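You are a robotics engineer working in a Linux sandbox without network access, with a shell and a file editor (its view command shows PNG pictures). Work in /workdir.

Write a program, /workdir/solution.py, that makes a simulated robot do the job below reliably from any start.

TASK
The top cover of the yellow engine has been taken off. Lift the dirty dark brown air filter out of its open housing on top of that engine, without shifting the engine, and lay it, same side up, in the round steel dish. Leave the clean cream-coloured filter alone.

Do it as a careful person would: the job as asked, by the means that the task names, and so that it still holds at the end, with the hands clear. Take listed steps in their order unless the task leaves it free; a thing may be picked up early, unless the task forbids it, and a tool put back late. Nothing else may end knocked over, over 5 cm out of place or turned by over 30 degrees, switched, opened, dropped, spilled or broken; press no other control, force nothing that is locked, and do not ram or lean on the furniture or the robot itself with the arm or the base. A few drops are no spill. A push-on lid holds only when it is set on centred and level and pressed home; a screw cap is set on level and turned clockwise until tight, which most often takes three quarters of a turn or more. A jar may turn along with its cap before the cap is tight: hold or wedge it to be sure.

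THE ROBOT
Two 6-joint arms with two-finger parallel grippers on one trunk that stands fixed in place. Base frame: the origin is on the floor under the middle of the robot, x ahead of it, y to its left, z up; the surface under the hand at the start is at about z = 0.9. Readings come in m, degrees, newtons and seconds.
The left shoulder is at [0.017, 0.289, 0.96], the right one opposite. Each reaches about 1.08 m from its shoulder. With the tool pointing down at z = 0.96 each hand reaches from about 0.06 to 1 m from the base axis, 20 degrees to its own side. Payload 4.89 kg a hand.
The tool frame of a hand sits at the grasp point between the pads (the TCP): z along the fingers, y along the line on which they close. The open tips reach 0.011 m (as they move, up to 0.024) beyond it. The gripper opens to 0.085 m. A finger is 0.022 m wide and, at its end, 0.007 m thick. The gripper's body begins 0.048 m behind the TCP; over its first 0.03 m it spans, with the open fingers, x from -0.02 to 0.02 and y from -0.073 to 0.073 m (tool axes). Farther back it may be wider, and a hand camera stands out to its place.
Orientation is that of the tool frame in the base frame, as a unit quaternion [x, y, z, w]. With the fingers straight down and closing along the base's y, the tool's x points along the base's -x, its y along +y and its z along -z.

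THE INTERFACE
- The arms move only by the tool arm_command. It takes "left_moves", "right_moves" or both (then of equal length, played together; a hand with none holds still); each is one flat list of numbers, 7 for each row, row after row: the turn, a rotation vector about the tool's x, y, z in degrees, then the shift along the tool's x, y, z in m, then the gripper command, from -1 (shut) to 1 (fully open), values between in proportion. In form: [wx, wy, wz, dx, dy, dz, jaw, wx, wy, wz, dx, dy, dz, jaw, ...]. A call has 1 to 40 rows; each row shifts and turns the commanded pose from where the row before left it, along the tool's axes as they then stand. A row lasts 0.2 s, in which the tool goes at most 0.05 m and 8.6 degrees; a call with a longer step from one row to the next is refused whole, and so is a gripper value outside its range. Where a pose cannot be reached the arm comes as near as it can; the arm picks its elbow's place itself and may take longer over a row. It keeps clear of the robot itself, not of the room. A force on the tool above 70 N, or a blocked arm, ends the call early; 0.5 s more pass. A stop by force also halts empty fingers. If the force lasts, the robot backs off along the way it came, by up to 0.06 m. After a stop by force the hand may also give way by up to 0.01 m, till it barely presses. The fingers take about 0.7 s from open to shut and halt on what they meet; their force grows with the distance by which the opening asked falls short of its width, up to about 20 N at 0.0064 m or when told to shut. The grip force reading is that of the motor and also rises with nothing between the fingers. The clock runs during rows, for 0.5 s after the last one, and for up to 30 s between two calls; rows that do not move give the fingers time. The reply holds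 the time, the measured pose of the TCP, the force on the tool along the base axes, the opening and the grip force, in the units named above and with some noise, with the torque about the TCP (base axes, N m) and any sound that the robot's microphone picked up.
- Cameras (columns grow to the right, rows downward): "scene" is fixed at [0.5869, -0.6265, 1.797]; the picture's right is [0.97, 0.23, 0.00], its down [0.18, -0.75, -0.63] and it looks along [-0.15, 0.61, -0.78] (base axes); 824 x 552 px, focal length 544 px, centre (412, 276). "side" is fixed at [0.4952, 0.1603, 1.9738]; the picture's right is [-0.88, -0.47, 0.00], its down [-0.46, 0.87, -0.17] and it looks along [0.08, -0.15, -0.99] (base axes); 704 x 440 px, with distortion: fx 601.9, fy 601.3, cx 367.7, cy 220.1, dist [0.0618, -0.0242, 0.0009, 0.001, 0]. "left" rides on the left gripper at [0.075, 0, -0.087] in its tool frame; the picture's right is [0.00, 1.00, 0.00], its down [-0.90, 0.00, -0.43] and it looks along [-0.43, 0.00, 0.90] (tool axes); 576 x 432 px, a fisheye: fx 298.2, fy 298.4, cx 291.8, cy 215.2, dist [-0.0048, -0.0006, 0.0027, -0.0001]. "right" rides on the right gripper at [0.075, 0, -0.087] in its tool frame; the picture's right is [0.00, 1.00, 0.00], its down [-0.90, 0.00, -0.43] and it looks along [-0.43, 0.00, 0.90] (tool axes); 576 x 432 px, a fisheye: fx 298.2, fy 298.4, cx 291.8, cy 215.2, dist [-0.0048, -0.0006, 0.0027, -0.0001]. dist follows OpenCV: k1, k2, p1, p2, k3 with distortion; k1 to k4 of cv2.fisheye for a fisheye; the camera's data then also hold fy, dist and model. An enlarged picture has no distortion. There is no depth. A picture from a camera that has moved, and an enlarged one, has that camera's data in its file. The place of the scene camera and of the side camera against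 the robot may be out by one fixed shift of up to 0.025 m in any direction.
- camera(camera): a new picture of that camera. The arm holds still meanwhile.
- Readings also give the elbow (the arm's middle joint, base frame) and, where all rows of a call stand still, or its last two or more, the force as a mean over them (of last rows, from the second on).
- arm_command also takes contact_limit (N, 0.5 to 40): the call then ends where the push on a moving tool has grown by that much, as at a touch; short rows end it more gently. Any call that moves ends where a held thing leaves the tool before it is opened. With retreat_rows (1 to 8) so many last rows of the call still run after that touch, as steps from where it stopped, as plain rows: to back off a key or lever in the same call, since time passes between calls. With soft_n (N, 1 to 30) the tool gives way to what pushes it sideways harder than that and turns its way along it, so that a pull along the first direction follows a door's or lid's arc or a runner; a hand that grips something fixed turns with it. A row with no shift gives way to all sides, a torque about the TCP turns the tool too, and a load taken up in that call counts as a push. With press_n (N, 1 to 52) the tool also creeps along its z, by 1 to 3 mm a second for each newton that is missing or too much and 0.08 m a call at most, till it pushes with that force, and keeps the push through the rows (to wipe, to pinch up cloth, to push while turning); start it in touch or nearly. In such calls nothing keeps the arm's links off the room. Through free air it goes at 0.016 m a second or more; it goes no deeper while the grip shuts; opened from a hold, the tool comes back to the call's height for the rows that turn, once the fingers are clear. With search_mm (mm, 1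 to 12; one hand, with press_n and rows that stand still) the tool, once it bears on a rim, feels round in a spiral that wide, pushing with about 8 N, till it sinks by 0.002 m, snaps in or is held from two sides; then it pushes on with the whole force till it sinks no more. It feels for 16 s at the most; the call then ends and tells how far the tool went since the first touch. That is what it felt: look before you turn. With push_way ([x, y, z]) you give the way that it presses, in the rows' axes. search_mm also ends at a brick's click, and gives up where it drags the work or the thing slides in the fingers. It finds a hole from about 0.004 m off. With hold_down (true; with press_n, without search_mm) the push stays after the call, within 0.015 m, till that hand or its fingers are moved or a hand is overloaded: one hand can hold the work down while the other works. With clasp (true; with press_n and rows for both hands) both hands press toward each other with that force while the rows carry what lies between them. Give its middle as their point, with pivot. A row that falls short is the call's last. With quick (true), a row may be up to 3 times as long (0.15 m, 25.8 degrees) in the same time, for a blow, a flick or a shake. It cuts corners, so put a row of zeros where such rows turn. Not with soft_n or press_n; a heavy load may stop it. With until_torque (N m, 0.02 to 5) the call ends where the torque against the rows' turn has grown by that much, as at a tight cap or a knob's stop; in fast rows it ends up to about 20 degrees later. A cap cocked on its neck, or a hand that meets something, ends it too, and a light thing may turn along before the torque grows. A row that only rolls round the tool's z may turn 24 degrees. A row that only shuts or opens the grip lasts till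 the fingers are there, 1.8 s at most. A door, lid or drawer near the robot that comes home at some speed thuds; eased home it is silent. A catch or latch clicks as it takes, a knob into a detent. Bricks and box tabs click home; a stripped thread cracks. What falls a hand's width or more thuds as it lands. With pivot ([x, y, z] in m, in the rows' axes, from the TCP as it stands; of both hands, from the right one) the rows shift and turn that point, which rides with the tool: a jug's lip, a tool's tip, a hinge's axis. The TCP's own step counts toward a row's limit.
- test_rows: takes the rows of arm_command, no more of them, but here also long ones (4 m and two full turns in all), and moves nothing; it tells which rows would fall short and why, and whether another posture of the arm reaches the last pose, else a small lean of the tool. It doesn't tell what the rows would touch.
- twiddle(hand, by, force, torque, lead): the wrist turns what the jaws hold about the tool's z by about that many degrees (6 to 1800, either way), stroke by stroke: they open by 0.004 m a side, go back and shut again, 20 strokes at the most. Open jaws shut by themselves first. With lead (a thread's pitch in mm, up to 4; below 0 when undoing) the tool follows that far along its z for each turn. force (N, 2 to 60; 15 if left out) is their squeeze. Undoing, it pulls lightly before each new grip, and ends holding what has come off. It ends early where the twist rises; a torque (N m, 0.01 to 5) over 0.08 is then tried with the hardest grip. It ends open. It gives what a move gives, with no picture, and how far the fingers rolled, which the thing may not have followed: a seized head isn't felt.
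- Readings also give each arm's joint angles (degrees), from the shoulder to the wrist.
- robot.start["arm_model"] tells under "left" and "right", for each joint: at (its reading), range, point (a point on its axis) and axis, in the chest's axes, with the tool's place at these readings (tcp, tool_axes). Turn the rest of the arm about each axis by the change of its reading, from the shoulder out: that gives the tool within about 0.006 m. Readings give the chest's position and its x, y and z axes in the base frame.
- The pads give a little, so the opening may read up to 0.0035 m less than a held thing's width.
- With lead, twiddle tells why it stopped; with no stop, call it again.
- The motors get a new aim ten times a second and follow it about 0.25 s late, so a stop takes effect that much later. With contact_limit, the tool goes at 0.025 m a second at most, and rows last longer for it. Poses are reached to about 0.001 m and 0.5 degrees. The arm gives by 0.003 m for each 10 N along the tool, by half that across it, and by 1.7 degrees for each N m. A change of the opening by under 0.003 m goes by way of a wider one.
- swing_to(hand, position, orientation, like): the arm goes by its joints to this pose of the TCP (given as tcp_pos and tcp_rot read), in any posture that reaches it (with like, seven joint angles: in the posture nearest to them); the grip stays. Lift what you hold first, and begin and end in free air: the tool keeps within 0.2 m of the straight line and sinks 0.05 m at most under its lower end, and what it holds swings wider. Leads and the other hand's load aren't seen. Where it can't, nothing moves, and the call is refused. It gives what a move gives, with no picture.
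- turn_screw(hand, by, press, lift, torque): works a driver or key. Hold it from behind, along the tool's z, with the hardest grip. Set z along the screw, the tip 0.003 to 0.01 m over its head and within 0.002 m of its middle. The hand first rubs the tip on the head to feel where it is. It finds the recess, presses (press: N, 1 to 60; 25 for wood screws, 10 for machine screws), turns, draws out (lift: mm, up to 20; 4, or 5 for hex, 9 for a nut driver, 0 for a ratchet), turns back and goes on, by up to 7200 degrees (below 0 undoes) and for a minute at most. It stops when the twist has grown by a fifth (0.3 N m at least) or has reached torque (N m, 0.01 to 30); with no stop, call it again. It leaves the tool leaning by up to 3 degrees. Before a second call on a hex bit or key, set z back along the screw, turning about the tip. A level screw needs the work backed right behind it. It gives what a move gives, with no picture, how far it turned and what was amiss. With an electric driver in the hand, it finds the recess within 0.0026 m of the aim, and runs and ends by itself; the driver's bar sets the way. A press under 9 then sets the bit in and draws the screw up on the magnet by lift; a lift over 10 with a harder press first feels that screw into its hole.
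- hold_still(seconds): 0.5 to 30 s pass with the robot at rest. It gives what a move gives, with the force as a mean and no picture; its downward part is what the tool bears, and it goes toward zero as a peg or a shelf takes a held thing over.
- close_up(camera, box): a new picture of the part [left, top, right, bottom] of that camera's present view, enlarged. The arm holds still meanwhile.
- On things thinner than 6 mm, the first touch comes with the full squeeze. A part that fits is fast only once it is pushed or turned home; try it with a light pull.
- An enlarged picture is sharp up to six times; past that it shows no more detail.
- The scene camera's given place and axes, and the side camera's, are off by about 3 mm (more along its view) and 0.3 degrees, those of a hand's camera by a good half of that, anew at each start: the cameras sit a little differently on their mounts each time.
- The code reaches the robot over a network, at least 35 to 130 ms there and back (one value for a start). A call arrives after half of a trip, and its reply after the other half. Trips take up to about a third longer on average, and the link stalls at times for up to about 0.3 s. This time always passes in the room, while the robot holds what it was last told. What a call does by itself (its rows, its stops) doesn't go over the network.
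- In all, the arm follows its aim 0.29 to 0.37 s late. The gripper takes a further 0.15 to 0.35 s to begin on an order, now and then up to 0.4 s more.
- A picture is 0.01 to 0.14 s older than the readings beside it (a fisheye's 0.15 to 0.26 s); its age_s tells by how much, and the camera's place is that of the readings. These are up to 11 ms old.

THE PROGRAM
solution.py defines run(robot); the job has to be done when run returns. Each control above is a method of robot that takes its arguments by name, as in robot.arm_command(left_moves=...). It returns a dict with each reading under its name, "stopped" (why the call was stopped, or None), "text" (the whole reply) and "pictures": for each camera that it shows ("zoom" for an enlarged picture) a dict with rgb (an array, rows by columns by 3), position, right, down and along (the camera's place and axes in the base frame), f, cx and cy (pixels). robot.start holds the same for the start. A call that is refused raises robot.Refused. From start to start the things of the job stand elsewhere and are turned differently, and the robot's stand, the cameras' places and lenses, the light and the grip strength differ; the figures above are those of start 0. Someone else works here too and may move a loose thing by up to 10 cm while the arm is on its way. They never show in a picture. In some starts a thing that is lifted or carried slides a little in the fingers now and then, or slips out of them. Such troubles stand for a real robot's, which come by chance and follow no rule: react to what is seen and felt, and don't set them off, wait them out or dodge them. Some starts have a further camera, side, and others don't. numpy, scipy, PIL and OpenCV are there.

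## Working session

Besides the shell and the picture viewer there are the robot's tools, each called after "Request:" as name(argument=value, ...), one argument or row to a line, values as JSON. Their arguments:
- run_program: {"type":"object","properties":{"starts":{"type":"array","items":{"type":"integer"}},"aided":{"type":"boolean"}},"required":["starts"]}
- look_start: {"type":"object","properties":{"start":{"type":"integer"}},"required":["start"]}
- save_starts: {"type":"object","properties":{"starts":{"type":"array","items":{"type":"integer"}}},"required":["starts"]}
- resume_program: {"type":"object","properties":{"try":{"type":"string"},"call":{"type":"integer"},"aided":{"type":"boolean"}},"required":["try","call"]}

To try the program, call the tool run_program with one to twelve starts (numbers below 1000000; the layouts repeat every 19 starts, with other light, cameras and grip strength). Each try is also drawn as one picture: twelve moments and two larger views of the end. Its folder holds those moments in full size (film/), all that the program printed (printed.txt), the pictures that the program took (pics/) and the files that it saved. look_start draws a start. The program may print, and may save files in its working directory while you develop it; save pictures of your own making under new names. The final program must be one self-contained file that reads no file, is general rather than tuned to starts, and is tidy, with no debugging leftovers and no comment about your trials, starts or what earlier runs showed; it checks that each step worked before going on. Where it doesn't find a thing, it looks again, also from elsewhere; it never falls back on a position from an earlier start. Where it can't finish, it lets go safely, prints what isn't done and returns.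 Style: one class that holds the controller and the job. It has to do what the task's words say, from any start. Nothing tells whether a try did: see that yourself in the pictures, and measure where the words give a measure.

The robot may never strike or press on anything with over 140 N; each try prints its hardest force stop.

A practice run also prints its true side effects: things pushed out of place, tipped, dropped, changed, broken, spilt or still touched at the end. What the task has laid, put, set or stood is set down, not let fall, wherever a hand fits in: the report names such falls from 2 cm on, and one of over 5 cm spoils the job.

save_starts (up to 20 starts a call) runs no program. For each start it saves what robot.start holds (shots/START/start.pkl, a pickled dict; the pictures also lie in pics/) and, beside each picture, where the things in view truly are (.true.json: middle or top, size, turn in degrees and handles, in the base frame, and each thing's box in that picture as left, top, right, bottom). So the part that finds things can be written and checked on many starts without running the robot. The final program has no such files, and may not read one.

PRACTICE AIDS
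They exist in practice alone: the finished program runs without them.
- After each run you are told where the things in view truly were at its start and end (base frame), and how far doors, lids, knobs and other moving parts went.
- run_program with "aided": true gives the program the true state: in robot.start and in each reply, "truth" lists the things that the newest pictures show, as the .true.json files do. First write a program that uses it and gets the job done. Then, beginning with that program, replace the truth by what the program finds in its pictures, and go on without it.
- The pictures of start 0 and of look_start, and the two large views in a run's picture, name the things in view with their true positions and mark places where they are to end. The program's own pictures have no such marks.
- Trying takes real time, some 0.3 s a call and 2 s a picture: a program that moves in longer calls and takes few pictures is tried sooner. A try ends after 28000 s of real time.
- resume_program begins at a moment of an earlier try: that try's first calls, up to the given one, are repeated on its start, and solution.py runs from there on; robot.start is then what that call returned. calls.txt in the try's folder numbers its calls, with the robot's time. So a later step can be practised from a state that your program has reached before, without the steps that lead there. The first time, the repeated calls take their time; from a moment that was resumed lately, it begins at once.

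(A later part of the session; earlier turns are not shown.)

Request:
run_program(
  starts=[0],
  aided=true,
)

```text
start 0: the program ran to its end; ended at 29 s after 34 calls; force stops 0; side effects: old filter was dragged, not carried; picture: runs/002_start0/film.png
truly, at the start (base frame, m): dirty air filter middle [0.707, 0.19, 1.081], turned -90.0 degrees; steel parts dish middle [0.448, -0.296, 0.921], turned 82.0 degrees; spray button middle [0.501, 0.267, 1.102], slid to -0.0 (shut 0.0, open 0.003); penetrating oil spray middle [0.501, 0.267, 0.998], turned -28.0 degrees; small washer middle [0.662, 0.381, 1.09], turned -90.0 degrees; steel shim plate middle [0.661, 0.379, 1.087], turned -90.0 degrees; small washer middle [0.665, 0.402, 1.09], turned -90.0 degrees; yellow two-stroke engine middle [0.708, 0.236, 0.999], turned -90.0 degrees; flywheel middle [0.781, 0.17, 0.98], turned to -0.0 degrees (shut 0.0, open 360.0); nylon door glide middle [0.58, -0.135, 0.916], turned -90.0 degrees; timber block middle [0.719, 0.34, 0.954], turned -90.0 degrees
truly, at the end (base frame, m): dirty air filter middle [0.695, 0.255, 1.081], turned -102.0 degrees; steel parts dish middle [0.448, -0.296, 0.921], turned 82.0 degrees; bent rail middle [0.563, -0.38, 0.91], turned to 18.0 degrees (shut -30.0, open 28.0); pinched door track middle [0.565, -0.38, 0.908], turned -90.0 degrees; nylon door glide middle [0.58, -0.135, 0.916], turned -90.0 degrees; large flat screwdriver middle [0.647, -0.202, 0.914], turned -86.0 degrees; air filter cover middle [0.37, -0.55, 0.927], turned -90.0 degrees; hammer middle [0.7, -0.499, 0.916], turned 82.0 degrees; new spark plug middle [0.793, -0.3, 0.91], turned -90.0 degrees; clean air filter middle [0.76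, -0.12, 0.91], turned -85.0 degrees
truly, parts that move: spray button slides from 0 (shut) to 3 (open) mm: -0 at the start, -0 to -0 on the way, -0 at the end; flywheel turns from 0 (shut) to 360 (open) degrees: -0 at the start, -0 to -0 on the way, -0 at the end; bent rail turns from -30 (shut) to 28 (open) degrees: 18 at the start, 18 to 18 on the way, 18 at the end
, 0)]
   err [-0.0014  0.0008  0.0279] [-0.11  0.    0.23]
clock: 25.7
left_tcp_pos: [0.4466, -0.2952, 0.9379]
left_tcp_rot: [-0.002, 1.0, -0.001, 0.0]
left_force: [0.5, 0.0, 0.8]
left_torque: [-0.01, -0.03, -0.01]
left_gripper_width: 0.0
left_grasp_force: 16.0
left_joint angles: [52.1, 47.8, 0.0, 51.9, 99.8, 89.9, 52.3]
left_elbow: [0.2493, 0.1665, 1.2457]
right_tcp_pos: [0.2983, -0.6806, 1.2801]
right_tcp_rot: [0.341, 0.94, -0.001, -0.002]
right_force: [-0.3, -0.4, 0.5]
right_torque: [-0.02, 0.03, -0.01]
right_gripper_width: 0.0852
right_grasp_force: 0.1
right_joint angles: [-69.6, -18.0, 0.0, 84.2, 66.2, 90.3, -29.7]
right_elbow: [0.02, -0.2935, 1.3646]
left joints allow a turn about the tool's z of: [220.0, -120.0]
chest position: [-0.0001, 0.0001, 0.96]
chest axes: [[1.0, 0.0, 0.0], [0.0, 1.0, 0.0], [0.0, 0.0, 1.0]]
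stopped in row 1 (left hand): the force on the tool changed by as much as was asked; the commanded pose now lies on the row's line, as far along as the tool got
cam left | None None None None None None ['left'] [('dirty ', [0.695, 0.255, 1.081], -102.0, 0), ('steel ', [0.448, -0.296, 0.921], 82.0, 0), ('air fi', [0.37, -0.55, 0.927], -90.0, 0), ('clean ', [0.76, -0.12, 0.91], -85.0, 0)]
grip 0.9 | 27.7 None [0.4465, -0.2953, 0.938] [0.4, -1.3, 0.3] 0.0812 0.0 [] [('dirty ', [0.695, 0.255, 1.081], -102.0, 0), ('steel ', [0.448, -0.296, 0.921], 82.0, 0), ('air fi', [0.37, -0.55, 0.927], -90.0, 0), ('clean ', [0.76, -0.12, 0.91], -85.0, 0)]
cam left | None None None None None None ['left'] [('dirty ', [0.695, 0.255, 1.081], -102.0, 0), ('steel ', [0.448, -0.296, 0.921], 82.0, 0), ('air fi', [0.37, -0.55, 0.927], -90.0, 0), ('clean ', [0.76, -0.12, 0.91], -85.0, 0)]
go left [ 0.448 -0.296  1.05 ] | 29.2 None [0.4458, -0.2965, 1.051] [-0.1, 0.5, -0.3] 0.0812 0.0 [] [('dirty ', [0.695, 0.255, 1.081], -102.0, 0), ('steel ', [0.448, -0.296, 0.921], 82.0, 0), ('air fi', [0.37, -0.55, 0.927], -90.0, 0), ('clean ', [0.76, -0.12, 0.91], -85.0, 0)]
   err [-0.0022 -0.0005  0.001 ] [ 0.11  0.11 -0.34]
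cam left | None None None None None None ['left'] [('dirty ', [0.695, 0.255, 1.081], -102.0, 0), ('steel ', [0.448, -0.296, 0.921], 82.0, 0), ('air fi', [0.37, -0.55, 0.927], -90.0, 0), ('clean ', [0.76, -0.12, 0.91], -85.0, 0)]
cam scene | None None None None None None ['scene'] [('dirty ', [0.695, 0.255, 1.081], -102.0, 0), ('steel ', [0.448, -0.296, 0.921], 82.0, 0), ('air fi', [0.37, -0.55, 0.927], -90.0, 0), ('clean ', [0.76, -0.12, 0.91], -85.0, 0)]
```

```bash
cd /workdir/runs/002_start0; ls . pics film; sed -e "s/('air fi[^)]*)//; s/('clean[^)]*)//" printed.txt | grep -v -e '^left_' -e '^right_' -e '^chest' | cut -c1-600 | head -60; head -c 1500 calls.txt
```

```text
.:
calls.txt
film
film.png
pics
printed.txt
solution.py

film:
00_0s.png
01_5s.png
02_5s.png
03_12s.png
04_15s.png
05_22s.png
06_22s.png
07_22s.png
08_28s.png
09_29s.png
10_29s.png
11_29s.png

pics:
000_left.json
000_left.png
000_right.json
000_right.png
000_scene.json
000_scene.png
000_side.json
000_side.png
005_left.json
005_left.png
007_left.json
007_left.png
008_zoom.json
008_zoom.png
010_left.json
010_left.png
013_left.json
013_left.png
015_left.json
015_left.png
017_left.json
017_left.png
018_scene.json
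018_scene.png
021_left.json
021_left.png
024_left.json
024_left.png
025_scene.json
025_scene.png
026_right.json
026_right.png
028_left.json
028_left.png
030_left.json
030_left.png
032_left.json
032_left.png
035_left.json
035_left.png
037_left.json
037_left.png
038_scene.json
038_scene.png
 | 0.0 None [0.4501, 0.1495, 1.2462] [-0.2, 0.1, -1.0] 0.085 0.1 ['scene', 'right', 'left', 'side'] [('dirty ', [0.707, 0.19, 1.081], -90.0, 0), ('steel ', [0.448, -0.296, 0.921], 82.0, 0)]
{'stopped': None, 'text': 'every row is in reach', 'every row is in reach': '', 'truth': [{'name': 'dirty air filter', 'centre': [0.707, 0.19, 1.081], 'size': [0.07, 0.048, 0.02], 'yaw': -90.0, 'tilt': 0, 'foot_top_z': [1.071, 1.091]}, {'name': 'steel parts dish', 'centre': [0.448, -0.296, 0.921], 'size': [0.15, 0.146, 0.042], 'yaw': 82.0, 'tilt': 0, 'foot_top_z': [0.9, 0.942]}, {'name': 'spray button', 'centre': [0.501, 0.267, 1.102], 'handles': [[0.501, 0.267, 1.109]], 'moves': 'slides', 'axis': [0.0, 0.0, -1.0], 'now': -0.0, 'shut_open': [0.0, 0.003]}, {'name': 'penetrating oil spray', 'cen
go right [ 0.3  -0.68  1.28] | 3.7 None [0.4501, 0.1496, 1.2463] [0.9, -0.3, -0.7] 0.085 0.1 [] [('dirty ', [0.707, 0.19, 1.081], -90.0, 0), ('steel ', [0.448, -0.296, 0.921], 82.0, 0), ]
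   err [-0.002  -0.001   0.0003] [-0.08 -0.22  0.01]
clock: 3.7
right joints allow a turn about the tool's z of: [200.0, -140.0]
go left [0.567 0.19  1.231] | 5.3 None [0.5674, 0.1885, 1.2318] [0.4, 0.3, 0.1] 0.085 0.0 [] [('dirty ', [0.707, 0.19, 1.081], -90.0, 0), ('steel ', [0.448, -0.296, 0.921], 82.0, 0), ]
   err [ 0.0004 -0.0015  0.0008] [-0.11 -0.11  0.  ]
cam left | None None None None None None ['left'] [('dirty ', [0.707, 0.19, 1.081], -90.0, 0), ('steel ', [0.448, -0.296, 0.921], 82.0, 0), ]
taken
go left [0.667 0.19  1.171] | 6.7 None [0.6677, 0.1908, 1.1722] [0.2, -0.6, 0.0] 0.085 0.0 [] [('dirty ', [0.707, 0.19, 1.081], -90.0, 0), ('steel ', [0.448, -0.296, 0.921], 82.0, 0), , ]
   err [0.0007 0.0008 0.0012] [ 0.   -0.11  0.  ]
cam left | None None None None None None ['left'] [('dirty ', [0.707, 0.19, 1.081], -90.0, 0), ('steel ', [0.448, -0.296, 0.921], 82.0, 0), , ]
{'position': array([0.593 , 0.1907, 1.2598]), 'right': array([ 4.e-04,  1.e+00, -2.e-04]), 'down': array([ 9.029e-01, -3.000e-04,  4.300e-01]), 'along': array([ 4.300e-01, -4.000e-04, -9.029e-01]), 'f': 801.8, 'cx': 299.6, 'cy': 318.4, 'age_s': 0.249}
go left [0.707 0.19  1.131] | 8.1 None [0.7065, 0.1909, 1.1298] [0.0, 0.7, 0.8] 0.085 0.0 [] [('dirty ', [0.696, 0.256, 1.081], -105.0, 0), ('steel ', [0.448, -0.296, 0.921], 82.0, 0), , ]
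   err [-0.0005  0.0009 -0.0012] [0.11 0.34 0.  ]
cam left | None None None None None None ['left'] [('dirty ', [0.696, 0.256, 1.081], -105.0, 0), ('steel ', [0.448, -0.296, 0.921], 82.0, 0), , ]
go left [0.696 0.256 1.091] | 11.5 stopped in row 2 (left hand): the force on the tool changed by as much as was asked; the commanded pose now lies on the row's line, as far along as the tool got [0.6984, 0.2382, 1.1013] [1.2, -0.3, 2.2] 0.0855 0.7 [] [('dirty ', [0.696, 0.26, 1.081], -104.0, 0), ('steel ', [0.448, -0.296, 0.921], 82.0, 0), ]
   err [ 0.0024 -0.0178  0.0103] [ 0.23 -0.11  0.  ]
cam left | None None None None None None ['left'] [('dirty ', [0.696, 0.26, 1.081], -104.0, 0), ('steel ', [0.448, -0.296, 0.921], 82.0, 0), ]
grip -1 | 13.6 None [0.6987, 0.2369, 1.11] [0.8, -5.0, 20.5] 0.0557 19.3 [] [('dirty ', [0.696, 0.245, 1.082], -104.0, 1), ('steel ', [0.448, -0.296, 0.921], 82.0, 0), ]
clock: 13.6
left joints allow a turn about the tool's z of: [180.0, -170.0]
cam left | None None None None None None ['left'] [('dirty ', [0.696, 0.245, 1.082], -104.0, 1), ('steel ', [0.448, -0.296, 0.921], 82.0, 0), ]
go left [0.696 0.256 1.141] | 15.0 stopped in row 3 (left hand): the held thing left the tool; the commanded pose is now the measured one [0.6973, 0.2487, 1.1155] [0.8, 0.2, 0.7] 0.0018 0.1 [] [('dirty ', [0.695, 0.255, 1.081], -102.0, 0), ('steel ', [0.448, -0.296, 0.921], 82.0, 0), ]
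   err [ 0.0013 -0.0073 -0.0255] [-0.34 -0.23 -0.23]
cam left | None None None None None None ['left'] [('dirty ', [0.695, 0.255, 1.081], -102.0, 0), ('steel ', [0.448, -0.296, 0.921], 82.0, 0), ]
cam scene | None None None None None None ['scene'] [('dirty ', [0.695, 0.255, 1.081], -102.0, 0), ('steel ', [0.448, -0.296, 0.921], 82.0, 0), ]
 | 16.8 None [0.6969, 0.2484, 1.116] [0.4, 0.2, 0.0] 0.0 16.3 [] [('dirty ', [0.695, 0.255, 1.081], -102.0, 0), ('steel ', [0.448, -0.296, 0.921], 82.0, 0), ]
clock: 16.8
go left [ 0.55 -0.05  1.15] | 19.4 None [0.5529, -0.05, 1.1495] [-0.6, -0.5, 0.1] 0.0 15.9 [] [('dirty ', [0.695, 0.255, 1.081], -102.0, 0), ('steel ', [0.448, -0.296, 0.921], 82.0, 0), , ]
   err [ 0.0029  0.     -0.0005] [0.11 0.   0.23]
cam left | None None None None None None ['left'] [('dirty ', [0.695, 0.255, 1.081], -102.0, 0), ('steel ', [0.448, -0.296, 0.921], 82.0, 0), , ]
go left [ 0.448 -0.296  1.05 ] | 21.9 None [0.447, -0.2978, 1.0508] [0.0, 0.0, -0.1] 0.0 16.1 [] [('dirty ', [0.695, 0.255, 1.081], -102.0, 0), ('steel ', [0.448, -0.296, 0.921], 82.0, 0), , ]
   err [-0.001  -0.0018  0.0008] [0.   0.   0.23]
cam left | None None None None None None ['left'] [('dirty ', [0.695, 0.255, 1.081], -102.0, 0), ('steel ', [0.448, -0.296, 0.921], 82.0, 0), , ]
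cam scene | None None None None None None ['scene'] [('dirty ', [0.695, 0.255, 1.081], -102.0, 0), ('steel ', [0.448, -0.296, 0.921], 82.0, 0), , ]
cam right | None None None None None None ['right'] [('dirty ', [0.695, 0.255, 1.081], -102.0, 0), ('steel ', [0.448, -0.296, 0.921], 82.0, 0), , ]
go left [ 0.448 -0.296  0.98 ] | 23.4 None [0.4498, -0.2956, 0.9791] [0.8, 0.0, 0.4] 0.0 15.2 [] [('dirty ', [0.695, 0.255, 1.081], -102.0, 0), ('steel ', [0.448, -0.296, 0.921], 82.0, 0), , ]
   err [ 0.0018  0.0004 -0.0009] [-0.11  0.   -0.34]
cam left | None None None None None None ['left'] [('dirty ', [0.695, 0.255, 1.081], -102.0, 0), ('steel ', [0.448, -0.296, 0.921], 82.0, 0), , ]
go left [ 0.448 -0.296  0.94 ] | 24.4 None [0.4464, -0.2951, 0.9395] [-0.5, -0.1, 0.0] 0.0 16.3 [] [('dirty ', [0.695, 0.255, 1.081], -102.0, 0), ('steel ', [0.448, -0.296, 0.921], 82.0, 0), , ]
   err [-0.0016  0.0009 -0.0005] [-0.11  0.    0.23]
cam left | None None None None None None ['left'] [('dirty ', [0.695, 0.255, 1.081], -102.0, 0), ('steel ', [0.448, -0.296, 0.921], 82.0, 0), , ]
go left [ 0.448 -0.296  0.91 ] | 25.7 stopped in row 1 (left hand): the force on the tool changed by as much as was asked; the commanded pose now lies on the row's line, as far along as the tool got [0.4466, -0.2952, 0.9379] [0.5, 0.0, 0.8] 0.0 16.0 [] [('dirty ', [0.695, 0.255, 1.081], -102.0, 0), ('steel ', [0.448, -0.296, 0.921], 82.0, 0), , ]
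   err [-0.0014  0.0008  0.0279] [-0.11  0.    0.23]
clock: 25.7
left joints allow a turn about the tool's z of: [220.0, -120.0]
stopped in row 1 (left hand): the force on the tool changed by as much as was asked; the commanded pose now lies on the row's line, as far along as the tool got
cam left | None None None None None None ['left'] [('dirty ', [0.695, 0.255, 1.081], -102.0, 0), ('steel ', [0.448, -0.296, 0.921], 82.0, 0), , ]
grip 0.9 | 27.7 None [0.4465, -0.2953, 0.938] [0.4, -1.3, 0.3] 0.0812 0.0 [] [('dirty ', [0.695, 0.255, 1.081], -102.0, 0), ('steel ', [0.448, -0.296, 0.921], 82.0, 0), , ]
cam left | None None None None None None ['left'] [('dirty ', [0.695, 0.255, 1.081], -102.0, 0), ('steel ', [0.448, -0.296, 0.921], 82.0, 0), , ]
go left [ 0.448 -0.296  1.05 ] | 29.2 None [0.4458, -0.2965, 1.051] [-0.1, 0.5, -0.3] 0.0812 0.0 [] [('dirty ', [0.695, 0.255, 1.081], -102.0, 0), ('steel ', [0.448, -0.296, 0.921], 82.0, 0), , ]
   err [-0.0022 -0.0005  0.001 ] [ 0.11  0.11 -0.34]
cam left | None None None None None None ['left'] [('dirty ', [0.695, 0.255, 1.081], -102.0, 0), ('steel ', [0.448, -0.296, 0.921], 82.0, 0), , ]
cam scene | None None None None None None ['scene'] [('dirty ', [0.695, 0.255, 1.081], -102.0, 0), ('steel ', [0.448, -0.296, 0.921], 82.0, 0), , ]
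1 0.2 s test_rows
2 3.7 s arm_command
3 5.3 s arm_command
4 5.4 s camera
5 6.7 s arm_command
6 6.8 s camera
7 6.9 s close_up
8 8.1 s arm_command
9 8.2 s camera
10 11.5 s arm_command
11 11.6 s camera
12 13.6 s arm_command
13 13.7 s camera
14 15.0 s arm_command
15 15.1 s camera
16 15.2 s camera
17 16.8 s hold_still
18 19.4 s arm_command
19 19.5 s camera
20 21.9 s arm_command
21 21.9 s camera
22 22.1 s camera
23 22.2 s camera
24 23.4 s arm_command
25 23.5 s camera
26 24.4 s arm_command
27 24.5 s camera
28 25.7 s arm_command
29 25.8 s camera
30 27.7 s arm_command
31 27.8 s camera
32 29.2 s arm_command
33 29.3 s camera
34 29.4 s camera
```

View /workdir/runs/002_start0/film.png

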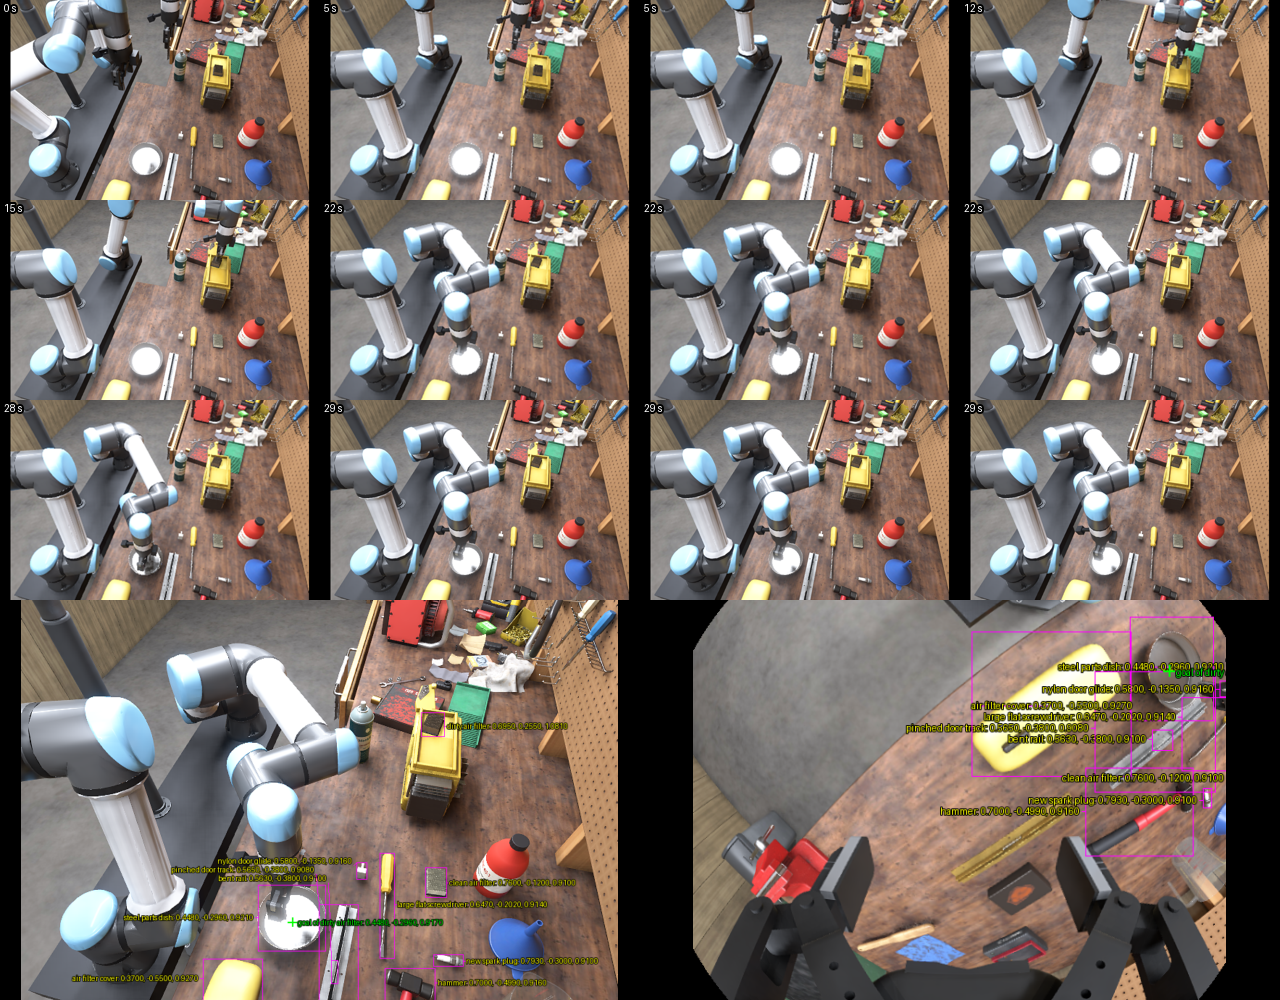

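```bash
cd /workdir; cat > dev/mont.py <<'EOF'
import sys,glob
from PIL import Image, ImageDraw
def mont(files,out,cols=3,w=576,h=432):
    rows=(len(files)+cols-1)//cols
    W=Image.new('RGB',(w*cols,h*rows))
    for i,f in enumerate(files):
        im=Image.open(f).convert('RGB'); im.thumbnail((w,h)); ImageDraw.Draw(im).text((3,3),f[-32:],fill=(255,255,0))
        W.paste(im,((i%cols)*w,(i//cols)*h))
    W.save(out)
if __name__=='__main__': mont(sys.argv[2:],sys.argv[1])
EOF
P=runs/002_start0/pics; python3 dev/mont.py pics/m.png $P/005_left.png $P/007_left.png $P/008_zoom.png $P/010_left.png $P/013_left.png $P/015_left.png $P/024_left.png $P/028_left.png $P/035_left.png
```

```text
(no output)
```

View /workdir/pics/m.png

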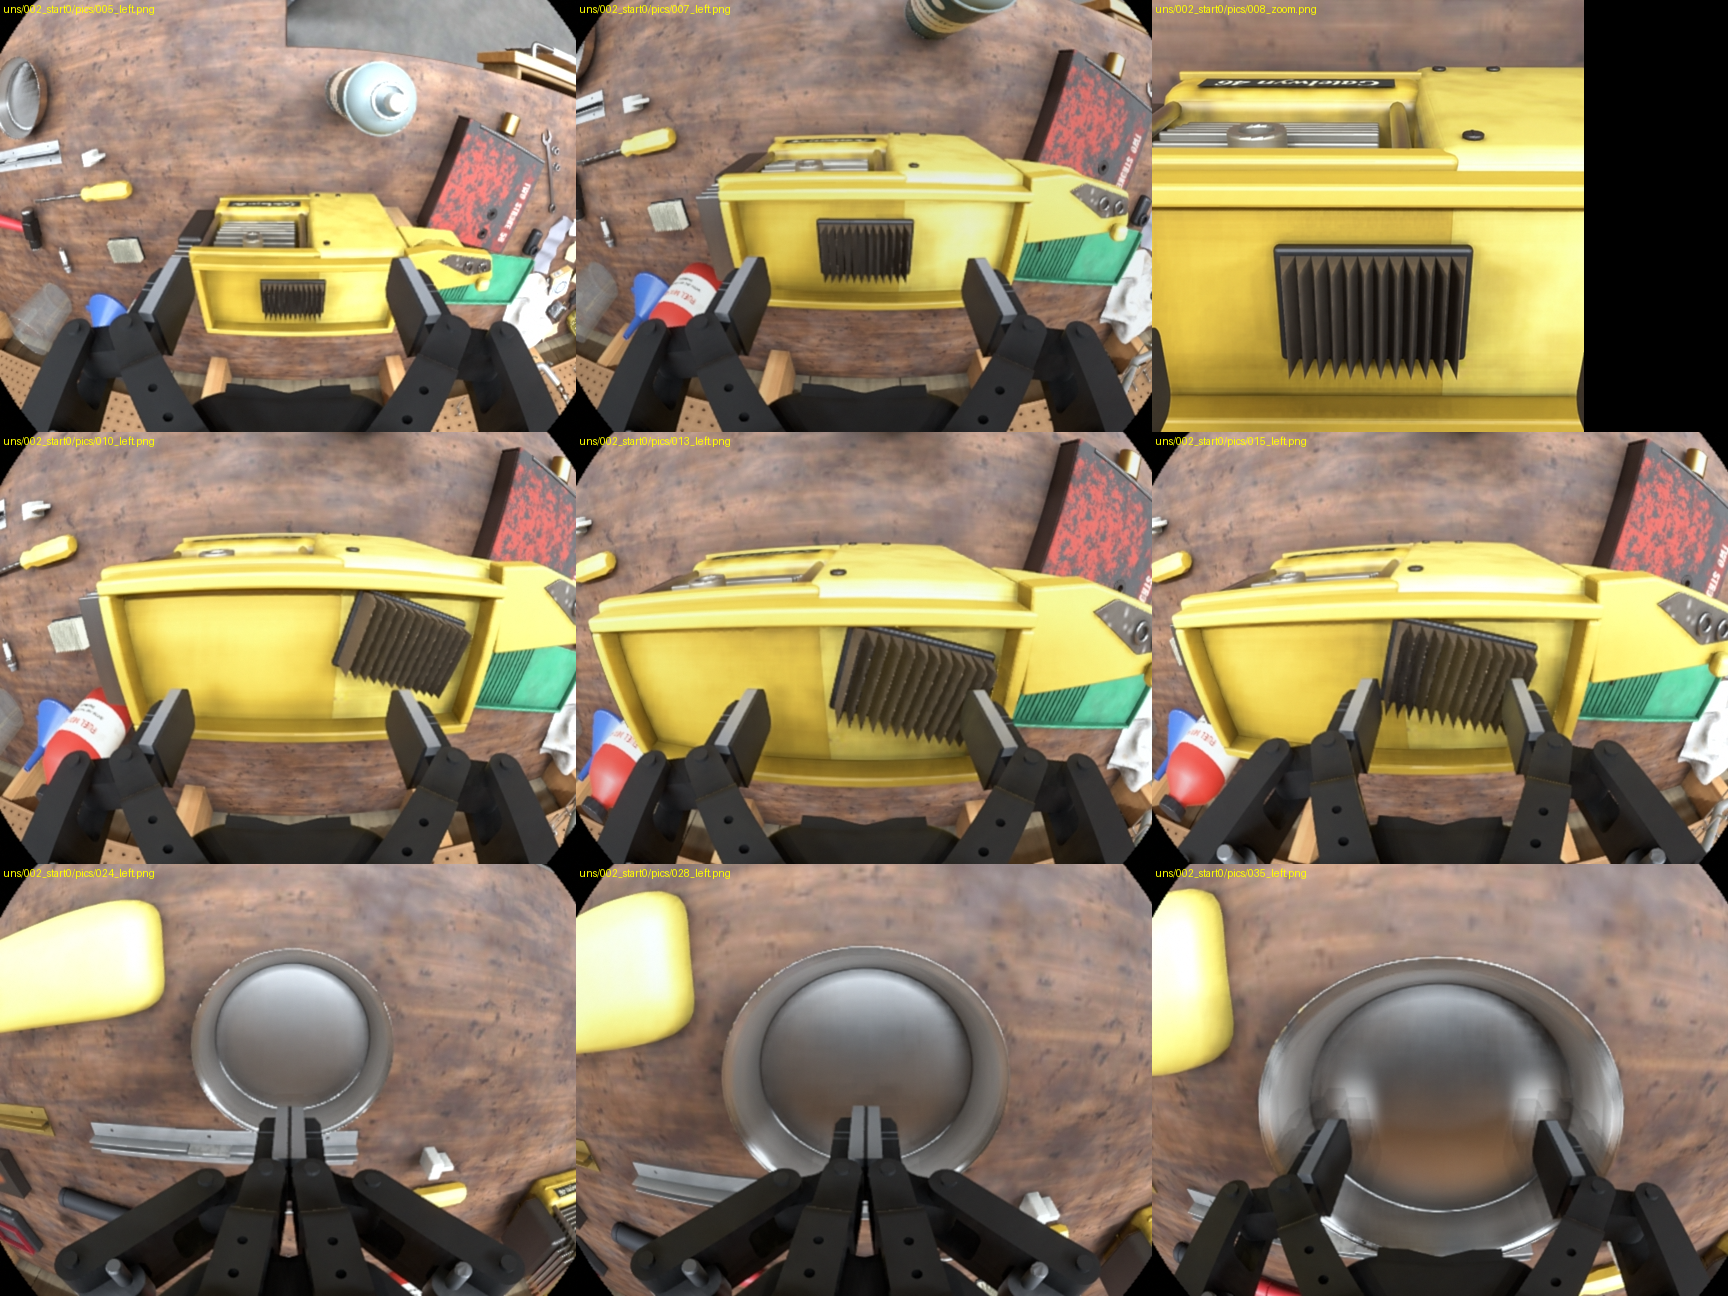

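```bash
cd /workdir; cat > dev/cam.py <<'EOF'
import numpy as np, json, cv2
from PIL import Image
def load(p):
    p=p.replace('.png','')
    d=json.load(open(p+'.json')); d={k:(np.array(v) if isinstance(v,list) else v) for k,v in d.items()}
    d['rgb']=np.array(Image.open(p+'.png').convert('RGB')); return d
def project(c,P):
    q=(np.asarray(P,float)-c['position'])@np.array([c['right'],c['down'],c['along']]).T
    x,y,z=q[...,0],q[...,1],q[...,2]
    if c.get('model')=='fisheye':
        r=np.hypot(x,y)+1e-12; t=np.arctan2(r,z); k=c['dist']
        td=t*(1+k[0]*t**2+k[1]*t**4+k[2]*t**6+k[3]*t**8); a,b=x/r*td,y/r*td
    else:
        a,b=x/z,y/z
        if 'dist' in c:
            k1,k2,p1,p2,k3=c['dist']; r2=a*a+b*b; g=1+k1*r2+k2*r2**2+k3*r2**3
            a,b=a*g+2*p1*a*b+p2*(r2+2*a*a),b*g+p1*(r2+2*b*b)+2*p2*a*b
    return np.stack([c['f']*a+c['cx'],c.get('fy',c['f'])*b+c['cy']],-1)
def rect(c,x0,x1,y0,y1,z,res):
    xs=np.arange(x0,x1,res); ys=np.arange(y0,y1,res)
    X,Y=np.meshgrid(xs,ys,indexing='ij')
    uv=project(c,np.stack([X,Y,X*0+z],-1)).astype(np.float32)
    return cv2.remap(c['rgb'],uv[...,0],uv[...,1],cv2.INTER_CUBIC)
def grid(im,x0,y0,res,step=0.01):
    im=im.copy()
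    for i in range(int(np.ceil(x0/step)),int((x0+im.shape[0]*res)/step)+1):
        r=int(round((i*step-x0)/res)); cv2.line(im,(0,r),(12,r),(255,0,255),1); cv2.putText(im,f'{i*step:.2f}',(14,r+4),0,0.35,(0,0,255),1)
    for i in range(int(np.ceil(y0/step)),int((y0+im.shape[1]*res)/step)+1):
        r=int(round((i*step-y0)/res)); cv2.line(im,(r,0),(r,12),(255,0,255),1)
        if i%2==0: cv2.putText(im,f'{i*step:.2f}',(r-12,24),0,0.35,(0,0,255),1)
    return im
EOF
cat > dev/t1.py <<'EOF'
import sys; sys.path.insert(0,'dev')
from cam import *
P='runs/002_start0/pics/'
res=0.0004
rows=[]
for n in ['005_left','007_left','010_left']:
    c=load(P+n); print(c['position'])
    rows.append(np.hstack([grid(rect(c,0.635,0.78,0.06,0.32,z,res),0.635,0.06,res) for z in (1.071,1.087)]))
Image.fromarray(np.vstack(rows)).save('pics/m.png')
EOF
python3 dev/t1.py
```

```text
[0.4937 0.1886 1.3192]
[0.5935 0.1908 1.2595]
[0.6317 0.1905 1.2163]
```

View /workdir/pics/m.png

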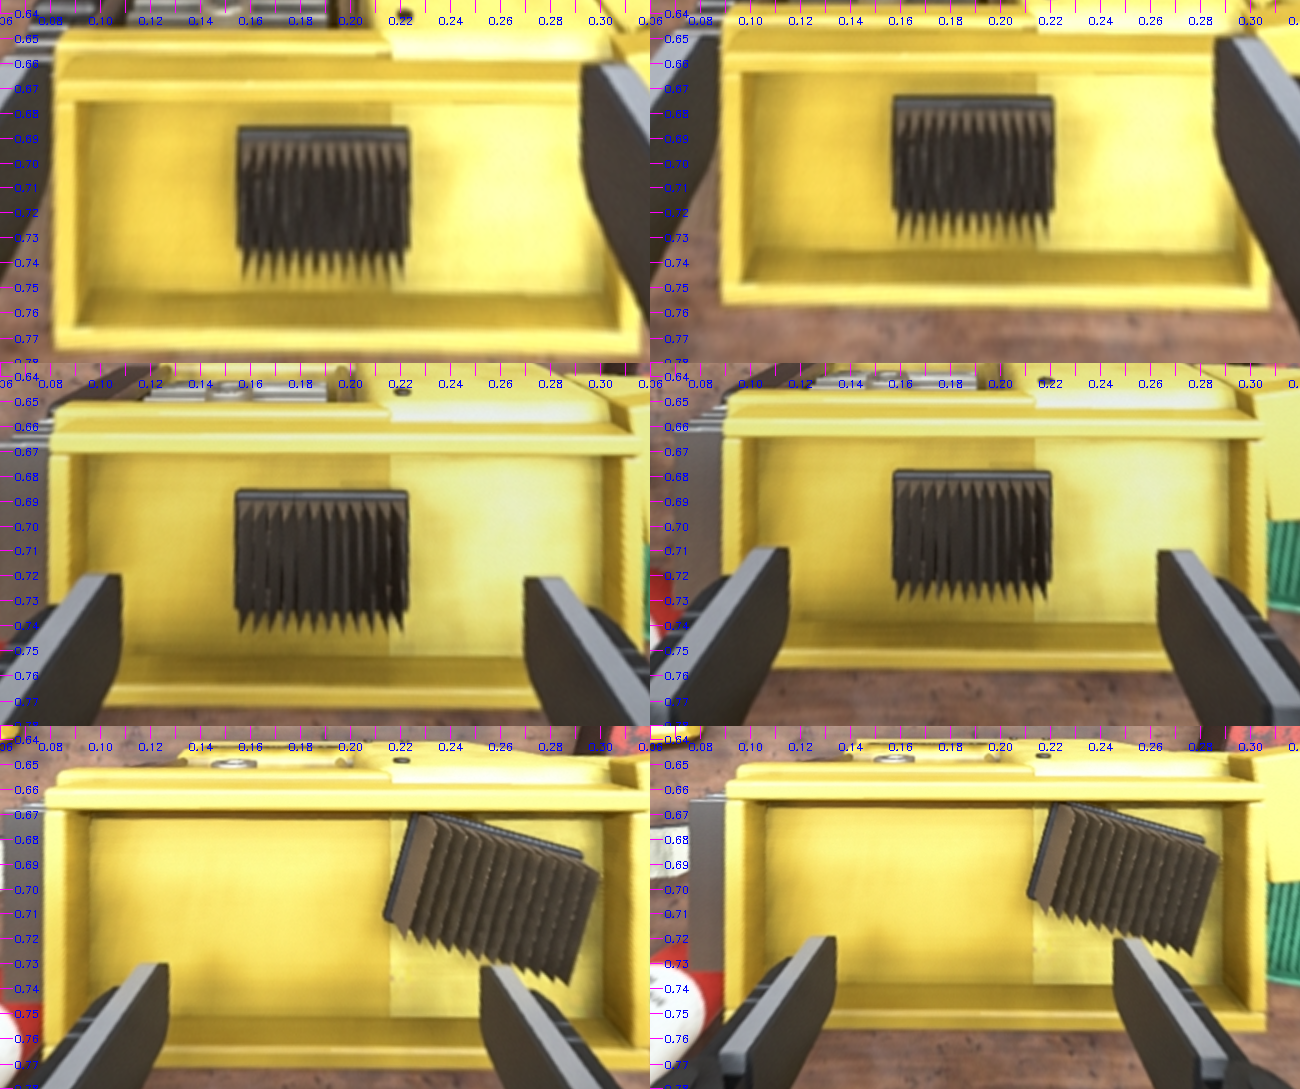

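```bash
cd /workdir; cat > solution.py <<'EOF'
import numpy as np, json
from scipy.spatial.transform import Rotation as Rot
DOWN = Rot.from_quat([0,1,0,0])
def ori(yaw,lean=0): return Rot.from_euler('ZY',[yaw,-lean],degrees=True)*DOWN
def tip(w):
    s=(0.0376-(0.085-w)/2)/0.0572
    return 0.011+0.0572*np.sqrt(1-s*s)-0.0431
class Job:
    def __init__(s, robot):
        s.r=robot; s.st=robot.start; s.jaw={'left':1.0,'right':1.0}; s.truth={}; s.log=[]
        s.note(robot.start)
    def note(s,rep,tag=''):
        if 'left_tcp_pos' in rep: s.st=rep
        tr=rep.get('truth') or []
        for t in tr: s.truth[t['name']]=t
        tt={t['name'][:5]:(t['centre'],t.get('yaw'),t.get('tilt')) for t in tr if 'dirty' in t['name'] or 'dish' in t['name']}
        if tag.startswith('cam'): print(tag,tt); s.log.append((tag,[t for t in tr if 'filter' in t['name'] or 'dish' in t['name']]))
        else: print(tag,'|',rep.get('clock'),(rep.get('stopped') or '')[:70],rep.get('left_tcp_pos'),rep.get('left_force'),rep.get('left_gripper_width'),rep.get('left_grasp_force'),[k for k in rep if 'sound' in k or 'hear' in k])
        return rep
    def pose(s,h): return np.array(s.st[h+'_tcp_pos']),Rot.from_quat(s.st[h+'_tcp_rot'])
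    def rows(s,h,p1,R1,step=0.04):
        p0,R0=s.pose(h); rv=(R0.inv()*R1).as_rotvec()
        n=int(max(1,np.ceil(np.linalg.norm(p1-p0)/step),np.ceil(np.degrees(np.linalg.norm(rv))/7)))
        out=[]
        for i in range(n):
            Ri=R0*Rot.from_rotvec(rv*i/n)
            out+=list(np.degrees(rv)/n)+list(Ri.inv().apply((p1-p0)/n))+[s.jaw[h]]
        return [float(v) for v in out]
    def go(s,h,p,R=DOWN,step=0.04,**k):
        p=np.array(p,float)
        return s.note(s.r.arm_command(**{h+'_moves':s.rows(h,p,R,step)},**k),f'go {h} {p.round(4)}')
    def grip(s,h,j):
        s.jaw[h]=j
        return s.note(s.r.arm_command(**{h+'_moves':[0,0,0,0,0,0,j]}),f'grip {j}')
    def cam(s,c): return s.note(s.r.camera(camera=c),'cam '+c)
    def F(s): t=s.truth['dirty air filter']; return np.array(t['centre']),(t['yaw']+180)%180-90
    def run(s):
        try: s.job()
        finally: json.dump(s.log,open('log.json','w'))
    def job(s):
        f0,y=s.F(); L=8 if f0[0]>0.78 else 0
        s.go('right',[0.2,-0.7,1.28],ori(-55))
        p,_=s.pose('left')
        s.go('left',f0+[-0.07,0,0.11],ori(0,L)); s.cam('left')
        for k in range(3):
            f,y=s.F()
            s.go('left',f+[0,0,0.045],ori(y,L)); s.cam('left')
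            if np.linalg.norm(s.F()[0]-f)<0.002: break
            print('MOVED',(s.F()[0]-f0).round(3),s.F()[1])
        s.go('left',f+[0,0,0.045],ori(y,L))
        rep=s.go('left',[f[0],f[1],1.075+tip(0.066)],ori(y,L),step=0.01,contact_limit=4)
        if rep['stopped']:
            print('TOUCH'); s.cam('left')
            p,_=s.pose('left'); s.go('left',p+[0,0,0.001],ori(y,L))
            sg=-np.sign(f[1]-f0[1])
            s.go('left',p+[0,sg*0.014,0.001],ori(y,L),step=0.01,contact_limit=4); s.cam('left')
            f=p+[0,sg*0.014,0]
            s.go('left',[f[0],f[1],1.075+tip(0.066)],ori(y,L),step=0.01,contact_limit=4); s.cam('left')
        s.grip('left',-1); s.cam('left')
        if s.lost(s.go('left',[f[0]-0.01,f[1],1.135],ori(y,L),step=0.015)): return
        s.cam('left')
        d=np.array(s.truth['steel parts dish']['centre'])
        u=(d-f)[:2]; u/=np.linalg.norm(u)
        v=d[:2]-[0.06,0.42]; yaw=np.degrees(np.arctan2(v[1],v[0])+np.arcsin(0.134/np.linalg.norm(v)))
        if s.lost(s.go('left',[*(f[:2]+u*0.22),1.135],ori(yaw/2,L),step=0.03)): return
        s.cam('left')
        if s.lost(s.go('left',[d[0],d[1],1.02],ori(yaw,max(L,8*(np.linalg.norm(v)>0.83))),step=0.03)): return
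        s.cam('left'); s.cam('scene')
        d2=np.array(s.truth['steel parts dish']['centre'])
        if np.linalg.norm(d2-d)>0.002: print('DISH MOVED',d2-d)
        d=d2
        if s.lost(s.go('left',[d[0],d[1],0.975],ori(yaw,L),step=0.03)): return
        s.cam('left')
        d2=np.array(s.truth['steel parts dish']['centre'])
        if np.linalg.norm(d2-d)>0.002: print('DISH MOVED',d2-d)
        if s.lost(s.go('left',[d[0],d[1],0.915],ori(yaw,L),step=0.01,contact_limit=4)): return
        s.cam('left')
        s.grip('left',0.85)
        s.go('left',[d[0],d[1],1.02],ori(yaw,max(L,8*(np.linalg.norm(v)>0.83)))); s.cam('left'); s.cam('scene')
    def lost(s,rep):
        if rep['left_gripper_width']>0.03 and not 'left the tool' in (rep['stopped'] or ''): return False
        print('LOST',rep['text'].split('chest axes')[1]); s.note(s.r.hold_still(seconds=1)); s.cam('left'); s.cam('scene'); s.grip('left',1); s.cam('left'); return True
def run(robot): Job(robot).run()
EOF
```

```text
(no output)
```

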